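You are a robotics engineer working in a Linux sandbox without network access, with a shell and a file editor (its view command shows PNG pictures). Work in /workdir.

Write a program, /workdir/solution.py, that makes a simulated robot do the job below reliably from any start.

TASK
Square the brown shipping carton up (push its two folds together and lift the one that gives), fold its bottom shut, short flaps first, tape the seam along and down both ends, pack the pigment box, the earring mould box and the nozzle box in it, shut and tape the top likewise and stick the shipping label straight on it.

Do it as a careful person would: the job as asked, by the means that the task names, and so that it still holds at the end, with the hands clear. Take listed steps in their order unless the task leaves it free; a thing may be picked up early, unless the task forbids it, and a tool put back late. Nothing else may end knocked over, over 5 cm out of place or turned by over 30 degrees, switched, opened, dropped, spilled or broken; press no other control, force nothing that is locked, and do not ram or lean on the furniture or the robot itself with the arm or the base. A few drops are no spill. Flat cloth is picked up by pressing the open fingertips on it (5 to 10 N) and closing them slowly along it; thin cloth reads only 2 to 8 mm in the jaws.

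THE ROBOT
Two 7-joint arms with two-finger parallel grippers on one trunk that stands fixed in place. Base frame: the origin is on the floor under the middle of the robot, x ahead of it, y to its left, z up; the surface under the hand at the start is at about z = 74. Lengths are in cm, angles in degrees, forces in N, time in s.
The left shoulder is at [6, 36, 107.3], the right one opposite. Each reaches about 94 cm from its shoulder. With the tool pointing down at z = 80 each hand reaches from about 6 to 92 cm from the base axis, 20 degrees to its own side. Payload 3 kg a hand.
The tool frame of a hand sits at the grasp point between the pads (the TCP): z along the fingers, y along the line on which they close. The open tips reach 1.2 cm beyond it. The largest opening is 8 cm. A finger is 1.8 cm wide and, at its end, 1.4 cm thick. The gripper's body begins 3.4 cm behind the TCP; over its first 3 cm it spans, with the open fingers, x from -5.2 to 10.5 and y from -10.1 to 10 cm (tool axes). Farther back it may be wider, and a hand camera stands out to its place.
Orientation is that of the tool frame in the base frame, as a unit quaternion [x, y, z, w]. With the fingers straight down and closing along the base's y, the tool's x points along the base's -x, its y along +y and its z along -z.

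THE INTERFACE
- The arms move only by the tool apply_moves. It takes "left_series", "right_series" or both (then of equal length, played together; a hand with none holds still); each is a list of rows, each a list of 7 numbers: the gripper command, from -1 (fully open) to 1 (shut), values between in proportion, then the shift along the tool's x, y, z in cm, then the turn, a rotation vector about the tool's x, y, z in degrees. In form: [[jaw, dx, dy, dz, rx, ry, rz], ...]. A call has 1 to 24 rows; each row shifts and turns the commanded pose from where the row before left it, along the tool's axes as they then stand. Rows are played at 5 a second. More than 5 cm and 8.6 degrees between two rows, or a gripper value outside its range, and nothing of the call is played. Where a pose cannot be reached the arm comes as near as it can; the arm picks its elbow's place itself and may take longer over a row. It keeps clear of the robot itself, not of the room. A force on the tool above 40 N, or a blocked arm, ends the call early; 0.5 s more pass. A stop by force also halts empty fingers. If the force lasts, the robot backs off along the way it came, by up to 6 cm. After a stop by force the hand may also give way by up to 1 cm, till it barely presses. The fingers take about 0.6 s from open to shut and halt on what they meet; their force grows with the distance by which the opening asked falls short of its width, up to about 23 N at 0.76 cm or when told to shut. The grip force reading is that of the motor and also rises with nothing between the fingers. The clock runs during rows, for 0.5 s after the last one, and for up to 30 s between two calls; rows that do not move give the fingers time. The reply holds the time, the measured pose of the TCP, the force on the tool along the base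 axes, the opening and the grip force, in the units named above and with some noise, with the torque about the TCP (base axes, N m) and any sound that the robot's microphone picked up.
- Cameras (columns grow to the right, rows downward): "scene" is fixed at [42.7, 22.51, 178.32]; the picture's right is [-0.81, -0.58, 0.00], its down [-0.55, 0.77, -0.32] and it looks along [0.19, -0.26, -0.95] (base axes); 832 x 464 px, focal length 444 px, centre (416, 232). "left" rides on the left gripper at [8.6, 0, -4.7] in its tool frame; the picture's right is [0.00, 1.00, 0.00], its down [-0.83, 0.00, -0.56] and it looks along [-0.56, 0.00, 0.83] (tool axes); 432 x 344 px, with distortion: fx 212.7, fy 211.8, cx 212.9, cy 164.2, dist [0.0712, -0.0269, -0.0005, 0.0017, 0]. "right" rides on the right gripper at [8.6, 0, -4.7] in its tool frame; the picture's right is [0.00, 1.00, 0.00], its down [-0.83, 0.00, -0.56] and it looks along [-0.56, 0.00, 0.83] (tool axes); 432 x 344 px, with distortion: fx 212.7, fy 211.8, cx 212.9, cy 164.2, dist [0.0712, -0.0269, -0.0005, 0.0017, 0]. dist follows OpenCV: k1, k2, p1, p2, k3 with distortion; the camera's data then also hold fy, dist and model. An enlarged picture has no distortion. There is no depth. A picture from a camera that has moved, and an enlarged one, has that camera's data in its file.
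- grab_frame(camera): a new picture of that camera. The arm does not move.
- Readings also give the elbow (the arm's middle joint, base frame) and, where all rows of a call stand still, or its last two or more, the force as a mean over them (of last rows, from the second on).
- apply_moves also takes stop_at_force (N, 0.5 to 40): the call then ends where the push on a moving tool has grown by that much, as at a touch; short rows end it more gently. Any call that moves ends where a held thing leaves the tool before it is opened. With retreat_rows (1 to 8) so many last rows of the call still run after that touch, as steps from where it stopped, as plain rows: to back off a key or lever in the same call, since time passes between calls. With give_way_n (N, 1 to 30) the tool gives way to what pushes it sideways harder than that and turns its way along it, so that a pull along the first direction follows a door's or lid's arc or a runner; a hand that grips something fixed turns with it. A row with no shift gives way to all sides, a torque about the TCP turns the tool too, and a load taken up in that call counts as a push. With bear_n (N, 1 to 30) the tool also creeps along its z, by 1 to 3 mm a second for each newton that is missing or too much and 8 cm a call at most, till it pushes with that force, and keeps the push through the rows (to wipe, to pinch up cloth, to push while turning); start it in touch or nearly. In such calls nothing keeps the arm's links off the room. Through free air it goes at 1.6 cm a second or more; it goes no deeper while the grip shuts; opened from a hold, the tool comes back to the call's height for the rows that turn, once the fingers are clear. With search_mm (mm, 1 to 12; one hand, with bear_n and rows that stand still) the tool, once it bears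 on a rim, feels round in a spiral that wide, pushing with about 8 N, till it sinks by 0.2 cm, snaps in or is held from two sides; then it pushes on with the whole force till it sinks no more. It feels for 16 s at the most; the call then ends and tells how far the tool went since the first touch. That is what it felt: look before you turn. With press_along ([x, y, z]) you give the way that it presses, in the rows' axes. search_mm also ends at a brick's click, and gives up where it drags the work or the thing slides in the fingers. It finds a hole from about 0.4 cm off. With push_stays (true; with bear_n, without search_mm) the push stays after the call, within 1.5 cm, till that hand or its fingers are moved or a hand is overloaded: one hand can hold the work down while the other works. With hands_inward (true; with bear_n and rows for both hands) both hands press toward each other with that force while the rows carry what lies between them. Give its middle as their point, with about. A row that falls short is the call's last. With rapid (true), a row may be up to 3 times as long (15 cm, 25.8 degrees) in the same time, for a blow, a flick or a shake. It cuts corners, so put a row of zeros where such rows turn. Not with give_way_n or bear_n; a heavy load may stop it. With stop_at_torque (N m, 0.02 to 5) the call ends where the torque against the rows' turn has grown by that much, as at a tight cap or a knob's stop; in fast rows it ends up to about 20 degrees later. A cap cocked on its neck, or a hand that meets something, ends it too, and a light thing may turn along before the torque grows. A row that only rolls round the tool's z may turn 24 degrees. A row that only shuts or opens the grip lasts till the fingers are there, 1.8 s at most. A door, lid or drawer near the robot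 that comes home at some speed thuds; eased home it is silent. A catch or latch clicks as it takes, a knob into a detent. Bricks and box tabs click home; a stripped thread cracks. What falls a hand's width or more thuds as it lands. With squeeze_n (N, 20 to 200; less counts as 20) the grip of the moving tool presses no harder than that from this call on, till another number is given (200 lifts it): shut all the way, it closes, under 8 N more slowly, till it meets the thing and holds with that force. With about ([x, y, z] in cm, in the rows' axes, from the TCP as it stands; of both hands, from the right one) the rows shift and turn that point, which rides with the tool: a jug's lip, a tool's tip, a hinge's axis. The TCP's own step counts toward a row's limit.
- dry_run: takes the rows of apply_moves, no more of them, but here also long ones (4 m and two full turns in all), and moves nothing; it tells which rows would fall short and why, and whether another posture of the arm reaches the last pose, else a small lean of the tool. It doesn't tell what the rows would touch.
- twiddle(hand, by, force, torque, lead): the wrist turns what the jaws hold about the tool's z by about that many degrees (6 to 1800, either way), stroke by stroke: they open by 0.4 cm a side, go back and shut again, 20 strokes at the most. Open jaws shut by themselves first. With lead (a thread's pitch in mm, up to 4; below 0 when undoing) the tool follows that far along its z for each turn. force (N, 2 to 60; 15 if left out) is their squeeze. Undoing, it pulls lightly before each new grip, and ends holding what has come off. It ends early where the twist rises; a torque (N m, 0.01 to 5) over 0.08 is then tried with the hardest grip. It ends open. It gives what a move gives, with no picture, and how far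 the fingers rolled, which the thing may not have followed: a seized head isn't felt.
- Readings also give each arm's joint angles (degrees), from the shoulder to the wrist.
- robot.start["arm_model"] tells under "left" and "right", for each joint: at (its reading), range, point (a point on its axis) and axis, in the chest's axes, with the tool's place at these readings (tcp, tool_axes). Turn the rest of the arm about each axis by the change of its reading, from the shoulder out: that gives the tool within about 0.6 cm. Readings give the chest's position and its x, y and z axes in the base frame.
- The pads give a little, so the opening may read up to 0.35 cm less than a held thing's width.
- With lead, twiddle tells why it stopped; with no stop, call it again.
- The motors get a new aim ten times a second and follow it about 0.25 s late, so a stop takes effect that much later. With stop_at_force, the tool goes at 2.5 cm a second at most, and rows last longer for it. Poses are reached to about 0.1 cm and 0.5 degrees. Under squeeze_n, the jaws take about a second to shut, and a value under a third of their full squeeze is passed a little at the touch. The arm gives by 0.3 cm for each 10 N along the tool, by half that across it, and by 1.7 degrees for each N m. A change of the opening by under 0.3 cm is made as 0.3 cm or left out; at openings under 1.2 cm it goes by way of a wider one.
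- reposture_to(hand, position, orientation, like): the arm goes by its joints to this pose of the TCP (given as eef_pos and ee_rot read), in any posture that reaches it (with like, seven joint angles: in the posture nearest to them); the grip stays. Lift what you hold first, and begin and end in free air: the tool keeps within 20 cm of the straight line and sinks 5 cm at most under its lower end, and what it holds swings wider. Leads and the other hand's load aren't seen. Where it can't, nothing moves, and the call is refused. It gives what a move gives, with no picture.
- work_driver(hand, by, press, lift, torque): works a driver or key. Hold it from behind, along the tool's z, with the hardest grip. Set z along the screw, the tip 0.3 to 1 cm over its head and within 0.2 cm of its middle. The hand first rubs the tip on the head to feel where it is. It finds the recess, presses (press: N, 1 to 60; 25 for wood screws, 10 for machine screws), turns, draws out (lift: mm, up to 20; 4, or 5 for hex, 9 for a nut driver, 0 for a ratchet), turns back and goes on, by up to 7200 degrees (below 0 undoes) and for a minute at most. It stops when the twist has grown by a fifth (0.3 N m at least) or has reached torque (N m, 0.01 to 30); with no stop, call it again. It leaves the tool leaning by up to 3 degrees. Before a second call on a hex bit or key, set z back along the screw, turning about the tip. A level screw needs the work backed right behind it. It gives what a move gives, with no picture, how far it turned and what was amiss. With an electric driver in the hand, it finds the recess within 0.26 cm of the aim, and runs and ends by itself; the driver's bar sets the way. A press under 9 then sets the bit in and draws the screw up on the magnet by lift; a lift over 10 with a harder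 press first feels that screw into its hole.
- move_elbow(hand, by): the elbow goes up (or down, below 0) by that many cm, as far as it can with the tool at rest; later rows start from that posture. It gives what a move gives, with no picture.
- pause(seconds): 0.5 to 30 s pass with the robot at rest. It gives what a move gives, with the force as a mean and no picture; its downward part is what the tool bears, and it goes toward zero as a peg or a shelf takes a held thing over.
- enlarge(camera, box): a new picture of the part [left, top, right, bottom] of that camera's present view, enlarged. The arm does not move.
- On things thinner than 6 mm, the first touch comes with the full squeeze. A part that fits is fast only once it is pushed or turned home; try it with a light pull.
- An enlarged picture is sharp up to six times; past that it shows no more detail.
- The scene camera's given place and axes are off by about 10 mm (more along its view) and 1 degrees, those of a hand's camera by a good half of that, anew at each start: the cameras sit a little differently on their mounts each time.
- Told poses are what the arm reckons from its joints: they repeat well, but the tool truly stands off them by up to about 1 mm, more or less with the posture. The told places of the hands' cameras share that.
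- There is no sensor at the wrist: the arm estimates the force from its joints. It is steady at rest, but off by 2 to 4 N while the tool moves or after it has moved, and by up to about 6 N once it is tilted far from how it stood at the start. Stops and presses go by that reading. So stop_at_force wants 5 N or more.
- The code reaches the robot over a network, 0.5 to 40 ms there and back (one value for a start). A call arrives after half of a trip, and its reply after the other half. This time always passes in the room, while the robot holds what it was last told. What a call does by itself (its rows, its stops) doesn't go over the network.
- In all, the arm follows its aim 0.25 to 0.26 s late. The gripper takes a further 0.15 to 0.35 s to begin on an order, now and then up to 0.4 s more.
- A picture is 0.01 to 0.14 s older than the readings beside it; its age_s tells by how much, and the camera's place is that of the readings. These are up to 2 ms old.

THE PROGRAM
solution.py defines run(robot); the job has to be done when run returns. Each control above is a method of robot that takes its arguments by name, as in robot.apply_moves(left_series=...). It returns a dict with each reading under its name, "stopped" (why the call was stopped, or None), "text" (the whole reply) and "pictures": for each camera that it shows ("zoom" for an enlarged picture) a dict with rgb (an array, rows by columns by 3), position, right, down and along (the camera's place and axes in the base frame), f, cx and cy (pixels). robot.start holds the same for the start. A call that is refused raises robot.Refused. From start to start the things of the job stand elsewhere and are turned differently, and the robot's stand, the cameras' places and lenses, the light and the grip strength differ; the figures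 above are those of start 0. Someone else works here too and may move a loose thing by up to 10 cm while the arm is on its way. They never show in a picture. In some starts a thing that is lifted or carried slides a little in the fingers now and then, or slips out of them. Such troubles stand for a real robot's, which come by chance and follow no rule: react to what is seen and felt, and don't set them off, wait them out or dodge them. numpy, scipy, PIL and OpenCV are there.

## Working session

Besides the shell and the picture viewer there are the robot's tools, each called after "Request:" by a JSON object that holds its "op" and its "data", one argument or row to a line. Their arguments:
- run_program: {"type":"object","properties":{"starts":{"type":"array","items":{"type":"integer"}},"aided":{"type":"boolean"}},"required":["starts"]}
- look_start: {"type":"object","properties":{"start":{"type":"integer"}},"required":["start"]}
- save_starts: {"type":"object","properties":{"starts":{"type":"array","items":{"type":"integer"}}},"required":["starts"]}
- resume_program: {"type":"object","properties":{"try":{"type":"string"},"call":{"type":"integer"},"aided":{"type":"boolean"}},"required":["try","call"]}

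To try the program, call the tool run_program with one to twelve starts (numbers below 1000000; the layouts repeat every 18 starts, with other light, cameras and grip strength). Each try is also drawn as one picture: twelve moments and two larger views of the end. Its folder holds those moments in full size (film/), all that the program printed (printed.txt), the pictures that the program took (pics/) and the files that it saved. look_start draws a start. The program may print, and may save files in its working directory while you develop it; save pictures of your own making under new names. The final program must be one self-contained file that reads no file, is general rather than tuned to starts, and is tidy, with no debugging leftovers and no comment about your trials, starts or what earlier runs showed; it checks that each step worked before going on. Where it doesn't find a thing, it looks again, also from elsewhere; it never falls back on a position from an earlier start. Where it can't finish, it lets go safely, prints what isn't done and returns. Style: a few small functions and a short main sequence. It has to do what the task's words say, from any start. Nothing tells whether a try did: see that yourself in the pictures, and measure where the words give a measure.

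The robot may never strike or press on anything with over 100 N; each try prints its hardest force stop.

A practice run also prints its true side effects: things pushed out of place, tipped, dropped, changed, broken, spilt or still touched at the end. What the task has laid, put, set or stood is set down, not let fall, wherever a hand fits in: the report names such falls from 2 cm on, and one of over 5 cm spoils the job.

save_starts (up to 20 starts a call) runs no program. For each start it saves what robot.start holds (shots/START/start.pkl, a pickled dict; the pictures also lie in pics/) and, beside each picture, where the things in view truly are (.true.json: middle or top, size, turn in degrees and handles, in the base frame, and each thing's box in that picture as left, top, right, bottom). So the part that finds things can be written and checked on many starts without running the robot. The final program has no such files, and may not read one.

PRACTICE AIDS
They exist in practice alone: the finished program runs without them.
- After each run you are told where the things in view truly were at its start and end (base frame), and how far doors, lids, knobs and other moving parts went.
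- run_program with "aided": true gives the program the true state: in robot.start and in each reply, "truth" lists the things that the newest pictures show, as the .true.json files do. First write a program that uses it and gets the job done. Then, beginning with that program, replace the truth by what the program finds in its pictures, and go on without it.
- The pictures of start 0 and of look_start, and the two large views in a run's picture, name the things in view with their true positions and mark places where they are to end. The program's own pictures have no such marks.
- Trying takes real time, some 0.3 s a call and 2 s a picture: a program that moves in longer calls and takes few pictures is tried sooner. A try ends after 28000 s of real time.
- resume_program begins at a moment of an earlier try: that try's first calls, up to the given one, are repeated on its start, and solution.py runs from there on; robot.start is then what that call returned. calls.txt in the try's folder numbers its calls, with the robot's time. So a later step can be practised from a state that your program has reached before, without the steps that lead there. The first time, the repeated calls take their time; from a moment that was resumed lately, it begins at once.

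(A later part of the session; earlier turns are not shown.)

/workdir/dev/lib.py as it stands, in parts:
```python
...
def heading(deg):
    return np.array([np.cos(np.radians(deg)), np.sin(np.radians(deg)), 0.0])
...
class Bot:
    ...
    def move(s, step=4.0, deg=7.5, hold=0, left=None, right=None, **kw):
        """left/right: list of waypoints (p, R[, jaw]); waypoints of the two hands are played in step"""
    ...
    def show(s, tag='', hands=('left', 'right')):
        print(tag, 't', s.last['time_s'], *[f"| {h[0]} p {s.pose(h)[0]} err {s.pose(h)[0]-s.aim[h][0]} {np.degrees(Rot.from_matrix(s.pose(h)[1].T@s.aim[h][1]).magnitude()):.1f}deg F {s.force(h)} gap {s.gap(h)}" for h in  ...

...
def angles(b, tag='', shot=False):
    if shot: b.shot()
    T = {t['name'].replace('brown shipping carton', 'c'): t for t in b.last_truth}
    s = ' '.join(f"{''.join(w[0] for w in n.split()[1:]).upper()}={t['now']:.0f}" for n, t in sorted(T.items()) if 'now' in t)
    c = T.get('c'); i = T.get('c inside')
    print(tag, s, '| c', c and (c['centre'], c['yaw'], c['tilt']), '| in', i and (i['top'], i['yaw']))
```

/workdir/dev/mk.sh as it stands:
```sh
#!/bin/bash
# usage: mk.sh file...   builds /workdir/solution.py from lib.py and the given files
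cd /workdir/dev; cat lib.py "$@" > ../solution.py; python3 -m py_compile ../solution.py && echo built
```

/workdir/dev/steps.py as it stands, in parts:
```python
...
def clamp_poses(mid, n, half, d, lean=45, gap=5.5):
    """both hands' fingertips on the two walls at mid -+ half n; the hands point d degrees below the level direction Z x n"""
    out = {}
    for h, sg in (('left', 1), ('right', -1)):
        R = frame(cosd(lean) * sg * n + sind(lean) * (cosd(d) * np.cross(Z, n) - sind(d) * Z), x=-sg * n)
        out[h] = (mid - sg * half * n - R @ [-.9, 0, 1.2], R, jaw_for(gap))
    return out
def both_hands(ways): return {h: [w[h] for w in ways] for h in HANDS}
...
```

```bash
cd /workdir; ls dev runs; cat dev/lib.py
```

```text
dev:
e1.py
e10.py
e2.py
e3.py
e4.py
e5.py
e6.py
e7.py
e8.py
e9.py
fake.py
gunlib.py
ikstudy.py
kin.py
layouts.py
lays.py
lib.py
mk.sh
mont.py
st2.py
steps.py
vt.py

runs:
002_start0
003_start0
004_start0
005_start0
006_start0
007_start0
008_start0
009_start0
010_start0
011_start0
012_start0
013_start0
014_start0
015_start0
015_start4
016_start0
017_start0
018_start0
019_start0
020_start0
021_start0
022_start0
023_start0
024_start0
025_start0
026_start0
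import numpy as np, cv2
from scipy.spatial.transform import Rotation as Rot
np.set_printoptions(precision=2, suppress=True, linewidth=160)
TABLE = 74.0
X, Y, Z = np.eye(3)
def unit(v):
    v = np.asarray(v, float); return v / np.linalg.norm(v)
def turn(axis, deg):
    return Rot.from_rotvec(unit(axis) * np.radians(deg)).as_matrix()
def frame(z, y=None, x=None):
    z = unit(z)
    if y is not None:
        x = unit(np.cross(y, z))
    else:
        x = unit(np.asarray(x, float) - z * np.dot(x, z))
    return np.column_stack([x, np.cross(z, x), z])
def heading(deg):
    return np.array([np.cos(np.radians(deg)), np.sin(np.radians(deg)), 0.0])
DOWN = frame(-Z, y=Y)
CAM_AT = np.array([8.6, 0, -4.7]); CAM_AXES = np.column_stack([[0, 1, 0], [-.8282, 0, -.5605], [-.5605, 0, .8282]])

TWIST_FROM = dict(left=-95, right=72)
def attitude(h, R):
    """an orientation as the tool's lean from straight down (rotation vector) and its twist, within what the wrist allows"""
    axis = np.cross(-Z, R[:, 2]); lean = axis / max(np.linalg.norm(axis), 1e-9) * np.degrees(np.arccos(np.clip(-R[2, 2], -1, 1)))
    x = Rot.from_rotvec(-lean, degrees=True).apply(R[:, 0])
    return np.array([*lean[:2], (np.degrees(np.arctan2(x[1], x[0])) - TWIST_FROM[h]) % 360 + TWIST_FROM[h]])
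def orient(a): return Rot.from_rotvec([a[0], a[1], 0], degrees=True).as_matrix() @ frame(-Z, x=heading(a[2]))
def sweep(a0, a1):
    Rs = Rot.from_matrix([orient(a) for a in np.linspace(a0, a1, 9)]); return 8 * np.degrees((Rs[:-1].inv() * Rs[1:]).magnitude().max())
class Bot:
    def __init__(s, robot):
        s.r = robot; s.last = robot.start; s.aim = {}; s.jaw = {}; s.truth = {}
        s.note(robot.start)
        for h in ('left', 'right'):
            s.aim[h] = s.pose(h)
            s.jaw[h] = -1.0 if s.last[h + '_finger_gap'] > 7.5 else 1.0
    def note(s, r):
        if 'left_eef_pos' in r:
            s.last = r
            extra = [l for l in r['text'].split('\n') if not l.startswith(('time_s', 'left_', 'right_', 'chest', 'left joints allow', 'right joints allow', 'stops so far'))]
            if extra: print('  >>', ' / '.join(extra)[:300])
        if r.get('truth'): s.last_truth = r['truth']
        for t in r.get('truth') or []: s.truth[t['name'].replace('brown shipping ', '')] = t
        return r
    def pose(s, h):
        return np.array(s.last[h + '_eef_pos'], float), Rot.from_quat(s.last[h + '_ee_rot']).as_matrix()
    def force(s, h): return np.array(s.last[h + '_ft_force'])
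    def gap(s, h): return s.last[h + '_finger_gap']
    def joints(s, h): return np.array(s.last[h + '_joint angles'])
    def goto(s, h, p, R, like=None):
        kw = {} if like is None else dict(like=[float(a) for a in like])
        r = s.note(s.r.reposture_to(hand=h, position=[float(a) for a in p], orientation=[float(a) for a in Rot.from_matrix(R).as_quat()], **kw))
        s.aim[h] = s.pose(h); return r
    def play(s, poses, hold=0, **kw):
        """poses: hand -> list of (p, R, jaw), one per row"""
        n = max(len(v) for v in poses.values())
        poses = {h: list(v) + [v[-1]] * (n - len(v) + hold) for h, v in poses.items()}
        n += hold
        for i in range(0, n, 24):
            args = {}
            for h, seq in poses.items():
                p, R = s.base(h); rows = []
                for q, Q, jaw in seq[i:i + 24]:
                    rows.append([float(jaw), *map(float, R.T @ (q - p)), *map(float, Rot.from_matrix(R.T @ Q).as_rotvec(degrees=True))])
                    p, R = q, Q
                args[h + '_series'] = rows; s.aim[h] = (p, R); s.jaw[h] = jaw
            r = s.note(s.r.apply_moves(**args, **kw))
            if r['stopped']:
                for h in poses: s.aim[h] = s.pose(h)
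                return r
        return r
    def base(s, h): return s.aim[h]
    def tag(s, t):
        if getattr(s.r, 'fake', 0): s.r.tag = t
        else: print('==', t, s.last['time_s'])
    def move(s, step=4.0, deg=7.5, hold=0, left=None, right=None, **kw):
        """left/right: list of waypoints (p, R[, jaw]); waypoints of the two hands are played in step"""
        ways = {h: (w if isinstance(w, list) else [w]) for h, w in (('left', left), ('right', right)) if w is not None}
        cur = {h: (*s.base(h), s.jaw[h]) for h in ways}; out = {h: [] for h in ways}
        for k in range(max(len(w) for w in ways.values())):
            tgt = {}
            for h, w in ways.items():
                t = w[min(k, len(w) - 1)]
                tgt[h] = (cur[h][0] if t[0] is None else np.asarray(t[0], float), cur[h][1] if t[1] is None else t[1], t[2] if len(t) > 2 else cur[h][2])
            ends = {h: (attitude(h, cur[h][1]), attitude(h, tgt[h][1])) for h in ways}
            n = max(1, *(int(np.ceil(max(np.linalg.norm(tgt[h][0] - cur[h][0]) / step, sweep(*ends[h]) / deg) - 1e-6)) for h in ways))
            for h, (a0, a1) in ends.items():
                for i in range(1, n + 1):
                    out[h].append((cur[h][0] + (tgt[h][0] - cur[h][0]) * i / n, orient(a0 + (a1 - a0) * i / n), tgt[h][2]))
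            cur = tgt
        return s.play(out, hold=hold, **kw)
    def grip(s, h, jaw, rows=4, **kw):
        return s.play({h: [(*s.base(h), jaw)] * rows}, **kw)
    def shot(s, cam='scene'):
        return s.note(s.r.grab_frame(camera=cam))['pictures'][cam]
    def zoom(s, cam, box):
        return s.note(s.r.enlarge(camera=cam, box=[int(round(b)) for b in box]))['pictures']['zoom']
    def show(s, tag='', hands=('left', 'right')):
        print(tag, 't', s.last['time_s'], *[f"| {h[0]} p {s.pose(h)[0]} err {s.pose(h)[0]-s.aim[h][0]} {np.degrees(Rot.from_matrix(s.pose(h)[1].T@s.aim[h][1]).magnitude()):.1f}deg F {s.force(h)} gap {s.gap(h)}" for h in hands])

def project(pic, P):
    d = np.asarray(P, float) - pic['position']
    x, y = d @ pic['right'] / (d @ pic['along']), d @ pic['down'] / (d @ pic['along'])
    if 'dist' in pic:
        k1, k2, p1, p2, k3 = pic['dist']; r2 = x * x + y * y; g = 1 + k1 * r2 + k2 * r2 ** 2 + k3 * r2 ** 3
        x, y = x * g + 2 * p1 * x * y + p2 * (r2 + 2 * x * x), y * g + p1 * (r2 + 2 * y * y) + 2 * p2 * x * y
    return np.stack([x * pic['f'] + pic['cx'], y * pic.get('fy', pic['f']) + pic['cy']], -1)
def view_pose(target, along, dist, right):
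    along = unit(along); right = unit(np.asarray(right, float) - along * np.dot(right, along))
    R = np.column_stack([right, np.cross(along, right), along]) @ CAM_AXES.T
    R = Rot.from_matrix(R).as_matrix()
    return np.asarray(target, float) - along * dist - R @ CAM_AT, R
def jaw_for(gap): return float(np.clip(1 - gap / 4.0, -1, 1))
def angles(b, tag='', shot=False):
    if shot: b.shot()
    T = {t['name'].replace('brown shipping carton', 'c'): t for t in b.last_truth}
    s = ' '.join(f"{''.join(w[0] for w in n.split()[1:]).upper()}={t['now']:.0f}" for n, t in sorted(T.items()) if 'now' in t)
    c = T.get('c'); i = T.get('c inside')
    print(tag, s, '| c', c and (c['centre'], c['yaw'], c['tilt']), '| in', i and (i['top'], i['yaw']))
```

```bash
cd /workdir; cat dev/steps.py; cat dev/e8.py; cat runs/026_start0/printed.txt | cut -c1-260 | head -80; cat runs/026_start0/calls.txt | cut -c1-160 | head -70
```

```text
HANDS = ('left', 'right')
LONG, SHORT, HIGH, FLAP, CARD = 20.0, 14.0, 10.1, 7.0, 0.36
def sync(b):
    for h in HANDS: b.aim[h] = b.pose(h)
def sind(a): return np.sin(np.radians(a))
def cosd(a): return np.cos(np.radians(a))
def square_up(b, c, u, shift=12.0, over=135):
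    v = np.cross(Z, u); FORK = 3.0
    def left(du, z=.38, tilt=6):
        R = turn(v, -tilt) @ frame(-Z, x=-u)
        return c + (du - 10) * u + z * Z - R @ [-.9, 0, 1.2], R, jaw_for(5.5)
    def right(f, push=0, s=0, dz=0):
        R = turn(v, np.interp(f, [60, 78], [15, 0])) @ frame(-Z, x=-v)
        tip = c + (10 + s - push + 14 * cosd(f)) * u + (CARD + dz + 14 * sind(f)) * Z
        return tip - R @ [0, -FORK / 2, 1.2], R, jaw_for(FORK)
    def log(tag):
        T = b.truth
        if 'carton left wall' not in T or getattr(b.r, 'fake', 0): return
        print(tag, 'FR %.1f %.1f FL %.1f %.1f' % (b.force('right')@u, b.force('right')[2], b.force('left')@u, b.force('left')[2]), 'LW', T['carton left wall']['now'], 'tilt', T['carton']['tilt'], 'u %.1f v %.1f' % ((T['carton']['centre'] - c) @ u, (T['carton']['centre'] - c) @ v), T['carton']['yaw'], 'gap', b.gap('right'), 'err', *[np.round(np.linalg.norm(b.pose(h)[0]-b.aim[h][0]),2) for h in HANDS])
    b.tag('square')
    b.move(left=[left(-1.2, 12), left(-1.2, 2)], right=[right(2, -1, dz=12), right(2, -1, dz=1.5)])
    b.move(left=[left(-1, .6), left(-.3, .6), left(-.2), left(.65)], right=[right(2, -1), right(2, -.3), right(2, -.2), right(2, .75)], step=.6, hold=1); log('push'); b.shot()
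    b.move(left=[left(.65), left(.6)], right=[right(8, .75), right(15, .65)], step=.4, hold=2); log('15')
    def both(f):
        s = shift * np.clip((f - 25) / 30, 0, 1); k = np.interp(f, [15, 30, 50], [.55, .3, .25])
        t = np.interp(f, [15, 25, 52, 62], [6, 3, 3, 13]); z = np.interp(f, [15, 25], [.19, .35]) + 1.8 * sind(t)
        face = lambda h: ((h - CARD) * cosd(f) - CARD) / sind(f)
        tip = k + np.interp(f, [45, 55], [0, 1]) * face(z)
        block = face(z + 5.9 * cosd(t) + 4.3 * sind(t)) + 5.9 * sind(t) - 4.3 * cosd(t) + .1
        return left(s + min(tip, block), z, t), right(f, k, s, np.interp(f, [15, 40, 70, 85], [0, .1, .1, -.1]))
    for fs in ([20, 25, 30], [35, 40, 45], [50, 55], [60, 65, 70], [75, 80], [85, 90], [95, 100]):
        L, R = zip(*map(both, fs)); b.move(left=list(L), right=list(R), step=1.2, hold=2); log(fs[-1])
    b.shot()
    b.move(left=[left(shift - 6, 5, 13), left(shift - 9, 16, 13)], step=3, hold=1); log('left off')
    for fs in ([105, 110, 115, 120], np.linspace(125, over, 5)):
        b.move(right=[right(f, .25, shift, np.interp(f, [100, 130], [-.1, .25])) for f in fs], step=1.2, hold=2); log(fs[-1])
    b.move(right=right(over, .25, shift, 0)); b.note(b.r.pause(seconds=5))
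    b.move(right=[right(f, .25, shift, np.interp(f, [90, 115, 130], [1, .4, .3])) for f in np.linspace(over, 90, 9)], step=1.5, hold=1); log('back')
    b.move(right=right(90, 0, shift, 6), step=1.5, hold=2); log('off')

def clamp_poses(mid, n, half, d, lean=45, gap=5.5):
    """both hands' fingertips on the two walls at mid -+ half n; the hands point d degrees below the level direction Z x n"""
    out = {}
    for h, sg in (('left', 1), ('right', -1)):
        R = frame(cosd(lean) * sg * n + sind(lean) * (cosd(d) * np.cross(Z, n) - sind(d) * Z), x=-sg * n)
        out[h] = (mid - sg * half * n - R @ [-.9, 0, 1.2], R, jaw_for(gap))
    return out
def both_hands(ways): return {h: [w[h] for w in ways] for h in HANDS}
def tip_over(b, m0, n0, m1, n1, half, d0, d1, air):
    b.tag('clamp')
    b.move(**both_hands([clamp_poses(m0 + 14 * Z, n0, half + 5, 70), clamp_poses(m0, n0, half + 2, d0)]))
    k = half - .45
    b.move(**both_hands([clamp_poses(m0, n0, k, d0)]), step=.6, hold=2); b.show('clamped'); angles(b, shot=True)
    b.tag('flip')
    a0, a1 = (np.degrees(np.arctan2(n[1], n[0])) for n in (n0, n1))
    up0, up1 = m0 * [1, 1, 0] + air * Z, m1 * [1, 1, 0] + air * Z
    ways = [clamp_poses(up0, n0, k, d0)] + [clamp_poses(up0 + (up1 - up0) * f, heading(a0 + (a1 - a0) * f), k, d0 + (d1 - d0) * f) for f in np.linspace(0, 1, 19)[1:]]
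    b.move(**both_hands(ways), step=2, hold=2); b.show('flipped'); angles(b, shot=True)
    b.move(**both_hands([clamp_poses(m1, n1, k, d1)]), step=1.2, hold=2); b.show('down'); angles(b)
    b.move(**both_hands([clamp_poses(m1, n1, half + .5, d1)]), step=.4)
    b.move(**both_hands([clamp_poses(m1, n1, half + 3, d1), clamp_poses(m1 + 18 * Z, n1, half + 10, 90, 70)])); angles(b, shot=True)
def swing(b, W0, s0, W1, s1, high):
    """pinch the upright long flap on the side s0 and bring the carton round"""
    b.tag('swing')
    a0, a1 = (np.degrees(np.arctan2(n[1], n[0])) for n in (s0, s1))
    def at(f, dz=0, jaw=1):
        s = heading(a0 + (a1 - a0) * f); return W0 + (W1 - W0) * f + (SHORT + CARD) / 2 * s + (high - 1.6 + dz) * Z, frame(-Z, y=-s), jaw
    b.move(right=[at(0, 7, 0), at(0, 0, 0)]); b.grip('right', 1); b.show('pinched', ['right']); angles(b)
    b.move(right=[at(f, .3) for f in np.linspace(0, 1, 12)] + [at(1)], step=1.5, hold=2); angles(b)
    b.grip('right', 0); b.move(right=at(1, 6, 0)); angles(b, shot=True)
def fold(b, hinge, inward, R, to, gap):
    """press on the free edge of an upright flap with the inner finger and take it over; past level the outer finger goes on"""
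    side = np.sign(R[:, 1] @ inward); j = jaw_for(gap); r = gap + 1.4
    def at(a, dz=0):
        if a <= 90: tip = hinge + (FLAP * sind(a) - CARD * cosd(a) - .4 * sind(a)) * inward + (FLAP * cosd(a) + CARD * sind(a) + dz) * Z
        else: r0 = FLAP - .4 - r - .7; tip = hinge + (r0 * sind(a) - CARD * cosd(a) + r + .7) * inward + (r0 * cosd(a) + CARD * sind(a) + dz) * Z
        return tip - R @ [0, side * r / 2, 1.2], R, j
    b.move(right=[at(0, 5), at(0, .8)]); b.move(right=at(0, -.2), step=.4, hold=2); b.show('edge', ['right']); angles(b)
    for As in (range(10, 31, 10), range(40, 91, 10), range(100, to + 1, 5)):
        if len(As): b.move(right=[at(a, np.interp(a, [10, 60], [-.2, 0])) for a in As], step=1.3, hold=2); b.show(As[-1], ['right']); angles(b)
    b.move(right=[at(a, 1) for a in range(to, 39, -10)] + [at(40, 6)], step=2); angles(b, shot=True)
def run(robot):
    b = Bot(robot); T = b.truth
    if 'carton' not in T:
        b.move(right=(b.aim['right'][0] + [0,-12,5], None)); b.shot()
    c = np.array(T['carton']['centre']); c[2] = TABLE; u = heading(T['carton']['yaw']); v = np.cross(Z, u)
    square_up(b, c, u)
    W = c + 9 * u; t = heading(50); s = np.cross(t, Z)
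    tip_over(b, c + 12.1 * u + 9 * Z, u, W + 1.64 * X + 12.05 * Z, -Y, 10.36, 45, 135, TABLE + 17)
    b.tag('park'); b.move(left=([40, 32, 110], DOWN))
    swing(b, W, X, W, s, 24.1)
    b.tag('short')
    rim = W + 17.1 * Z
    fold(b, rim + 10 * t, -t, frame(-Z, x=-s), 130, 1.5)
clamped t 46.6 | l p [59.38 -1.95 83.07] err [ 0.07  0.47 -0.08] 0.7deg F [-0.3  8.4  0.3] gap 5.51 | r p [ 64.59 -25.11  83.24] err [ 0.15 -0.48  0.09] 0.5deg F [ 2.  -7.2  2.4] gap 5.47
 BBF=0 BTF=0 BW=91 FBF=0 FTF=0 LBF=0 LTF=0 LW=89 RBF=-0 RTF=-0 | c ([62.2, -13.3, 74.2], -76.0, 0) | in ([57.9, -14.4, 81.3], -76.0)
flipped t 52.0 | l p [63.09  1.16 91.67] err [-0.02  0.23  0.52] 0.5deg F [-5.5  7.1  9.8] gap 5.24 | r p [ 63.38 -22.06  91.82] err [ 0.27 -0.2   0.67] 1.2deg F [ 2.  -5.1 14.8] gap 5.33
 BBF=0 BTF=0 BW=90 FBF=0 FTF=6 LBF=0 LTF=0 LW=90 RBF=-0 RTF=-0 | c ([56.7, -10.9, 77.1], -87.0, 18) | in ([54.6, -11.0, 85.2], -87.0)
  >> stopped in row 3 (right hand): the force on the tool passed its limit at 40 N (the readings are from after the stop); the commanded pose is now the measured one
down t 53.1 | l p [63.58  1.16 91.11] err [0. 0. 0.] 0.0deg F [ 2.1  0.7 -2.7] gap 5.51 | r p [ 63.74 -22.12  91.24] err [0. 0. 0.] 0.0deg F [2.2 0.7 1.3] gap 4.91
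 BBF=0 BTF=0 BW=95 FTF=1 LBF=0 LTF=1 LW=85 RBF=-0 RTF=1 | c ([55.2, -8.7, 74.2], -95.0, 0) | in ([50.7, -8.3, 81.3], -95.0)
 BBF=0 BTF=0 BW=96 FBF=1 FTF=1 LBF=0 LTF=1 LW=84 RBF=-0 | c ([54.8, -8.2, 74.2], -97.0, 0) | in ([50.4, -7.6, 81.3], -97.0)
pinched t 65.7 | r p [ 68.27 -10.6   96.71] err [-0.23 -0.13  0.21] 0.5deg F [-1.4  0.3 -1.9] gap 0.0
 BBF=0 BTF=0 BW=96 FBF=1 FTF=1 LBF=0 LTF=1 LW=84 RBF=-0 | c ([54.8, -8.2, 74.2], -97.0, 0) | in ([50.4, -7.6, 81.3], -97.0)
 BBF=0 BTF=0 BW=96 FBF=1 FTF=1 LBF=0 LTF=1 LW=84 RBF=-0 | c ([54.8, -8.2, 74.2], -97.0, 0) | in ([50.4, -7.6, 81.3], -97.0)
 BBF=0 BTF=0 BW=96 FBF=1 FTF=1 LBF=0 LTF=1 LW=84 RBF=-0 | c ([54.8, -8.2, 74.2], -97.0, 0) | in ([50.4, -7.6, 81.3], -97.0)
edge t 76.8 | r p [68.76 -1.6  99.38] err [-0.16 -0.18  0.28] 0.3deg F [-0.2 -0.2  0.6] gap 1.49
 BBF=0 BTF=0 BW=96 FBF=1 FTF=1 LBF=0 LTF=1 LW=84 RBF=-0 | c ([54.8, -8.2, 74.2], -97.0, 0) | in ([50.4, -7.6, 81.3], -97.0)
30 t 78.3 | r p [66.52 -4.15 98.64] err [-0.24 -0.16  0.22] 0.3deg F [ 0.   1.1 -1.8] gap 1.49
 BBF=0 BTF=0 BW=96 FBF=1 FTF=1 LBF=0 LTF=1 LW=84 RBF=-0 | c ([54.8, -8.2, 74.2], -97.0, 0) | in ([50.4, -7.6, 81.3], -97.0)
90 t 80.4 | r p [64.27 -6.94 92.86] err [-0.17 -0.19  0.2 ] 0.3deg F [ 0.3 -0.1 -0.8] gap 1.49
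 BBF=0 BTF=0 BW=96 FBF=1 FTF=1 LBF=0 LTF=1 LW=84 RBF=-0 | c ([54.8, -8.2, 74.2], -97.0, 0) | in ([50.4, -7.6, 81.3], -97.0)
130 t 82.8 | r p [64.58 -6.54 90.84] err [-0.16 -0.15  0.19] 0.3deg F [-0.1  0.4  2.2] gap 1.49
 BBF=0 BTF=0 BW=96 FBF=1 FTF=1 LBF=0 LTF=1 LW=84 RBF=-0 | c ([54.8, -8.2, 74.2], -97.0, 0) | in ([50.4, -7.6, 81.3], -97.0)
 BBF=0 BTF=0 BW=96 FBF=1 FTF=1 LBF=0 LTF=1 LW=84 RBF=-0 | c ([54.8, -8.2, 74.2], -97.0, 0) | in ([50.4, -7.6, 81.3], -97.0)
1 3.3 s apply_moves
2 5.7 s apply_moves
3 5.7 s grab_frame
4 8.4 s apply_moves
5 10.3 s apply_moves
6 12.5 s apply_moves
7 14.2 s apply_moves
8 16.3 s apply_moves
9 18.0 s apply_moves
10 19.8 s apply_moves
11 21.5 s apply_moves
12 21.5 s grab_frame
13 23.4 s apply_moves
14 25.8 s apply_moves
15 27.7 s apply_moves
16 28.4 s apply_moves
17 33.9 s pause
18 36.4 s apply_moves
19 38.2 s apply_moves
20 44.7 s apply_moves
21 46.6 s apply_moves
22 46.6 s grab_frame
23 52.0 s apply_moves
24 52.0 s grab_frame
25 53.1 s apply_moves
26 56.2 s apply_moves
27 58.4 s apply_moves
28 58.4 s grab_frame
29 61.5 s apply_moves
30 63.8 s apply_moves
31 65.7 s apply_moves
32 69.3 s apply_moves
33 71.0 s apply_moves
34 71.9 s apply_moves
35 71.9 s grab_frame
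36 75.3 s apply_moves
37 76.8 s apply_moves
38 78.3 s apply_moves
39 80.4 s apply_moves
40 82.8 s apply_moves
41 85.9 s apply_moves
42 85.9 s grab_frame
```

View /workdir/runs/026_start0/film.png

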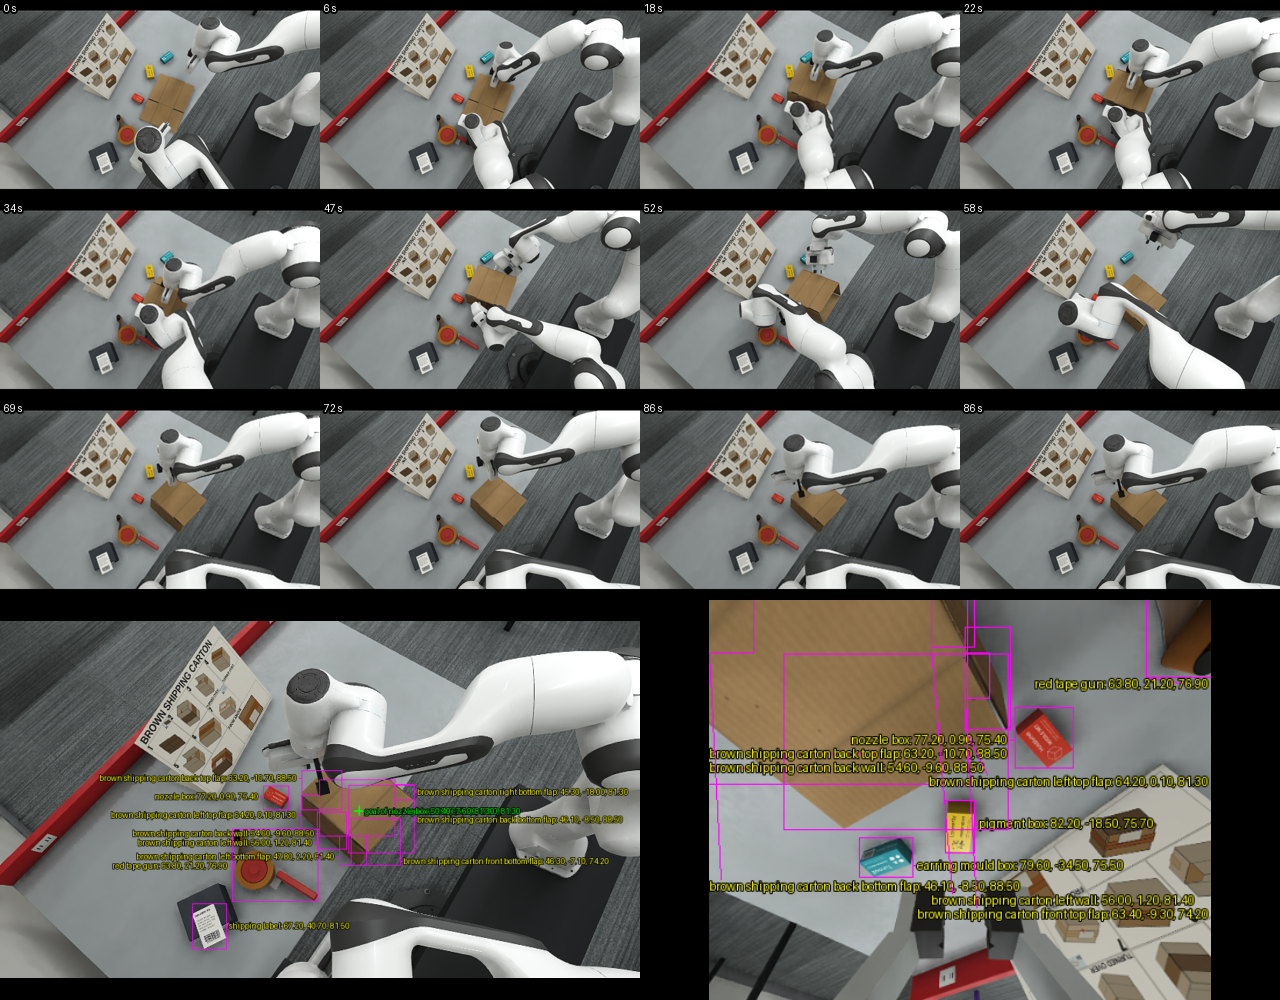

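```bash
cd /workdir; ls runs/026_start0/pics runs/026_start0/film; cat dev/mont.py; cat dev/lays.py; cat dev/e9.py; cat dev/gunlib.py; cat dev/vt.py; nproc; free -g
```

```text
runs/026_start0/film:
00_0s.png
01_6s.png
02_18s.png
03_22s.png
04_34s.png
05_47s.png
06_52s.png
07_58s.png
08_69s.png
09_72s.png
10_86s.png
11_86s.png

runs/026_start0/pics:
000_left.json
000_left.png
000_right.json
000_right.png
000_scene.json
000_scene.png
004_scene.json
004_scene.png
015_scene.json
015_scene.png
028_scene.json
028_scene.png
031_scene.json
031_scene.png
036_scene.json
036_scene.png
045_scene.json
045_scene.png
054_scene.json
054_scene.png
import sys, glob, cv2, numpy as np
# usage: mont.py out cols width files...
out, cols, w = sys.argv[1], int(sys.argv[2]), int(sys.argv[3]); ims = []
for f in sys.argv[4:]:
    im = cv2.imread(f); im = cv2.resize(im, (w, int(im.shape[0] * w / im.shape[1])), interpolation=cv2.INTER_AREA if w < im.shape[1] else cv2.INTER_CUBIC)
    cv2.putText(im, f.split('/')[-1][:-4], (4, 14), 0, 0.5, (255, 0, 255), 1); ims.append(im)
rows = []
for i in range(0, len(ims), cols):
    r = ims[i:i + cols]; h = max(a.shape[0] for a in r); row = np.zeros((h, w * cols, 3), np.uint8)
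    for j, a in enumerate(r): row[:a.shape[0], j * w:(j + 1) * w] = a
    rows.append(row)
cv2.imwrite('/workdir/pics/' + out + '.png', np.vstack(rows))
LAYS = [([59.3, -1.7, 74.0], -77, [63.8, 21.2, 76.9], 4, 12.0), ([35.8, -17.2, 74.0], -73, [44.1, 11.6, 76.9], -4, 9.9), ([53.4, -7.5, 74.0], -101, [60.6, 17.7, 76.9], -5, 8.9), ([64.0, -23.5, 74.0], -89, [68.9, 10.8, 76.9], -7, 0.8), ([58.5, -15.3, 74.0], -77, [68.0, 17.7, 76.9], -4, 5.0), ([61.3, -16.0, 74.0], -76, [73.7, 10.9, 76.9], -7, 11.9), ([67.1, -24.5, 74.0], -100, [79.6, 5.0, 76.9], 4, 3.8), ([57.5, -6.6, 74.0], -101, [60.4, 18.7, 76.9], 1, 9.6), ([55.5, -12.9, 74.0], -75, [61.5, 11.3, 76.9], 4, 12.0), ([57.6, -15.4, 74.0], -102, [63.4, 14.9, 76.9], 0, 4.2), ([52.1, -30.2, 74.0], -55, [56.9, 11.0, 76.9], -2, 4.0), ([57.2, -11.0, 74.0], -97, [61.5, 15.8, 76.9], 8, 7.9), ([52.0, -11.1, 74.0], -86, [60.5, 14.8, 76.9], -8, 9.8), ([54.6, -20.7, 74.0], -66, [63.6, 12.7, 76.9], -2, 8.1), ([63.2, -21.3, 74.0], -108, [69.0, 6.6, 76.9], 11, 6.7), ([53.9, -3.2, 74.0], -112, [65.0, 18.4, 76.9], -4, 10.8), ([59.6, -19.7, 74.0], -96, [65.5, 7.1, 76.9], 3, 7.7), ([44.0, 2.7, 74.0], -83, [59.4, 26.0, 76.9], -5, 12.0)]

def dry(b, **ways):
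    args = {}
    for h, w in ways.items():
        p, R = b.aim[h]; rows = []
        for q, Q in w:
            rows.append([-1.0, *map(float, R.T @ (q - p)), *map(float, Rot.from_matrix(R.T @ Q).as_rotvec(degrees=True))]); p, R = q, Q
        args[h + '_series'] = rows
    return b.r.dry_run(**args)
def clamp(h, mid, n, half, al, d):
    sg = 1 if h == 'left' else -1; f = np.cross(Z, n); D = np.cos(np.radians(d)) * f - np.sin(np.radians(d)) * Z
    z = np.cos(np.radians(al)) * sg * n + np.sin(np.radians(al)) * D
    R = frame(z, x=-sg * n); return mid - sg * half * n - R @ [-.9, 0, 1.2], R
G0 = np.column_stack([[-np.cos(np.radians(19)), 0, np.sin(np.radians(19))], Y, [-np.sin(np.radians(19)), 0, -np.cos(np.radians(19))]])
def gun(p, t, psi):
    a = -(np.cos(np.radians(psi)) * Z + np.sin(np.radians(psi)) * t); n = np.cross(Z, t)
    R = np.column_stack([a, np.cross(n, a), n]) @ G0.T
    return p - R @ [-17.3, -3.3, 5.95], R
def run(robot):
    b = Bot(robot)
    def test(name, fn):
        bad = []
        for k in range(18):
            c, yaw, g, ga, shift = LAYS[k]; c = np.array(c); u = heading(yaw)
            txt = dry(b, **fn(c, u, np.array(g), heading(ga), shift))['text']
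            if not txt.startswith('every'): bad.append(f"{k}: {txt[:110] if len(bad) < 2 else txt[:30]}")
        print(name, len(bad), ' || '.join(bad))
    def stand(al, d0, yaw):
        def fn(c, u, g, a, shift):
            m = c + (shift + .6) * u + 9 * Z; W = c + 3 * u; n = heading(yaw)
            return {h: [clamp(h, m + 15 * Z, u, 14, 70, 80), clamp(h, m, u, 10.4, al, d0), clamp(h, m + 8 * Z, u, 10.4, al, d0)] + [clamp(h, W + 18 * Z, n, 10.4, al, d) for d in (d0 + 30, d0 + 60, d0 + 90)] + [clamp(h, W + 12 * Z, n, 10.4, al, d0 + 90)] for h in ('left', 'right')}
        return fn
    def over(al, d0, d1, yaw):
        def fn(c, u, g, a, shift):
            W = c + 3 * u; n = heading(yaw)
            return {h: [clamp(h, W + 28 * Z, n, 14, 70, 80), clamp(h, W + 13 * Z, n, 7.4, al, d0)] + [clamp(h, W + 18 * Z, n, 7.4, al, d) for d in np.linspace(d0, d1, 4)] + [clamp(h, W + 7 * Z, n, 7.4, al, d1)] for h in ('left', 'right')}
        return fn
    def tape(hd, top):
        def fn(c, u, g, a, shift):
            W = c + 3 * u + top * Z; t = heading(hd); R = np.column_stack([a, np.cross(Z, a), Z]) @ G0.T; p = g - 4.2 * a - 1.85 * np.cross(Z, a)
            return dict(left=[(p + 15 * Z, R), (p, R), (p + 25 * Z, R), gun(W + 8 * Z, t, 0), gun(W - 12 * t + 3 * Z, t, -30), gun(W - 11.6 * t - 6 * Z, t, -30), gun(W - 11 * t + Z, t, -10), gun(W + 10 * t + Z, t, 10), gun(W + 11.6 * t - 6 * Z, t, 70), gun(W + 13 * t - 6 * Z, t, 35), gun(W + 13 * t + 10 * Z, t, 0)])
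        return fn
    for a in [(45, 35, -80), (45, 45, -90), (52, 45, -80)]: test(f'stand{a}', stand(*a))
    for a in [(45, 20, 110, -50), (45, 35, 125, -50), (45, 125, 35, -50)]: test(f'over{a}', over(*a))
    b.goto('right', [35, -60, 110], DOWN)
    for a in [(40, 17.5), (40, 11), (25, 11), (55, 11)]: test(f'tape{a}', tape(*a))
ROLLER = np.array([14.15, -5.05, 0.0])
def gun_true(b, h='left'):
    """roller centre and gun axes (a, c, n) in the tool frame, from the truth"""
    t = b.truth['red tape gun']; p, R = b.pose(h)
    cen = R.T@(np.array(t['centre'])-p); d = cen - R.T@(np.array(t['handles'][0])-p)
    c = Y*np.sign(d[1]); a = unit(d - c*(d@c)); G = np.column_stack([a, c, np.cross(a, c)])
    return cen + G@ROLLER, G
def look_at(b, h, P, half):
    pic = b.shot(h); x, y = project(pic, P); return b.zoom(h, [max(0,x-half), max(0,y-half*.8), min(pic['rgb'].shape[1], x+half), min(pic['rgb'].shape[0], y+half*.8)])
def zoom_at(b, h, P, half):
    p, R = b.pose(h); A = R@CAM_AXES
    x, y = project(dict(position=p+R@CAM_AT, right=A[:,0], down=A[:,1], along=A[:,2], f=212.7, cx=213, cy=164), P)
    x = np.clip(x, half, 432-half); y = np.clip(y, half*.8, 344-half*.8)
    return b.zoom(h, [x-half, y-half*.8, x+half, y+half*.8])
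import json, cv2, numpy as np
from lib import *
def load(path):
    d = json.load(open(path[:-4] + '.json')); d = {k: (np.array(v) if isinstance(v, list) else v) for k, v in d.items()}
    d['rgb'] = cv2.imread(path)[:, :, ::-1].copy(); return d
def ortho(pic, origin, ex, ey, xr, yr, ppc=30):
    xs = np.arange(xr[0], xr[1], 1 / ppc); ys = np.arange(yr[1], yr[0], -1 / ppc)
    P = origin + xs[None, :, None] * ex + ys[:, None, None] * ey
    m = project(pic, P).astype(np.float32)
    return cv2.remap(pic['rgb'], m[..., 0], m[..., 1], cv2.INTER_CUBIC)
def grid(im, xr, yr, ppc=30, step=2):
    im = im.copy()
    for x in range(int(np.ceil(xr[0] / step) * step), int(xr[1]) + 1, step):
        X_ = int((x - xr[0]) * ppc); cv2.line(im, (X_, 0), (X_, im.shape[0]), (0, 255, 255), 1); cv2.putText(im, str(x), (X_ + 2, 12), 0, .4, (0, 0, 255), 1)
    for y in range(int(np.ceil(yr[0] / step) * step), int(yr[1]) + 1, step):
        Y_ = int((yr[1] - y) * ppc); cv2.line(im, (0, Y_), (im.shape[1], Y_), (0, 255, 255), 1); cv2.putText(im, str(y), (2, Y_ - 2), 0, .4, (0, 0, 255), 1)
    return im
def save(name, im): cv2.imwrite('/workdir/pics/' + name + '.png', np.ascontiguousarray(im[:, :, ::-1]))
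def ray(pic, px):
    x, y = (px[0] - pic['cx']) / pic['f'], (px[1] - pic['cy']) / pic.get('fy', pic['f'])
    if 'dist' in pic:
        x, y = cv2.undistortPoints(np.array([[[x, y]]], float), np.eye(3), np.array(pic['dist'], float))[0, 0]
    return pic['along'] + x * pic['right'] + y * pic['down']
def hit(pic, px, z):
    d = ray(pic, px); return pic['position'] + d * (z - pic['position'][2]) / d[2]
def tri(obs):
    A = np.zeros((3, 3)); B = np.zeros(3)
    for pic, px in obs:
        d = unit(ray(pic, px)); M = np.eye(3) - np.outer(d, d); A += M; B += M @ pic['position']
    return np.linalg.solve(A, B)
2
               total        used        free      shared  buff/cache   available
Mem:               3           0           3           0           0           3
Swap:              0           0           0
```

```bash
cd /workdir; cat > dev/e11.py <<'EOF'
def run(robot):
    b = Bot(robot); T = b.truth
    c = np.array([59.3, -1.7, 74.0]); u = heading(-77); v = np.cross(Z, u)
    m0 = c + 12.1 * u + 9 * Z; k = 10.36 - .45
    for h, w in clamp_poses(m0, u, k, 45).items(): b.aim[h] = w[:2]; b.jaw[h] = w[2]
    for dz in (1, 2, 4, 8):
        b.move(**both_hands([clamp_poses(m0 + dz * Z, u, k, 45)]), step=2, hold=2); b.show(dz); angles(b, shot=True)
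    for d in (55, 70, 90, 110, 135):
        b.move(**both_hands([clamp_poses(m0 + 8 * Z, u, k, d)]), deg=4, hold=2); b.show(d); angles(b, shot=True)
EOF
cd dev; ./mk.sh steps.py e11.py
```

```text
built
```

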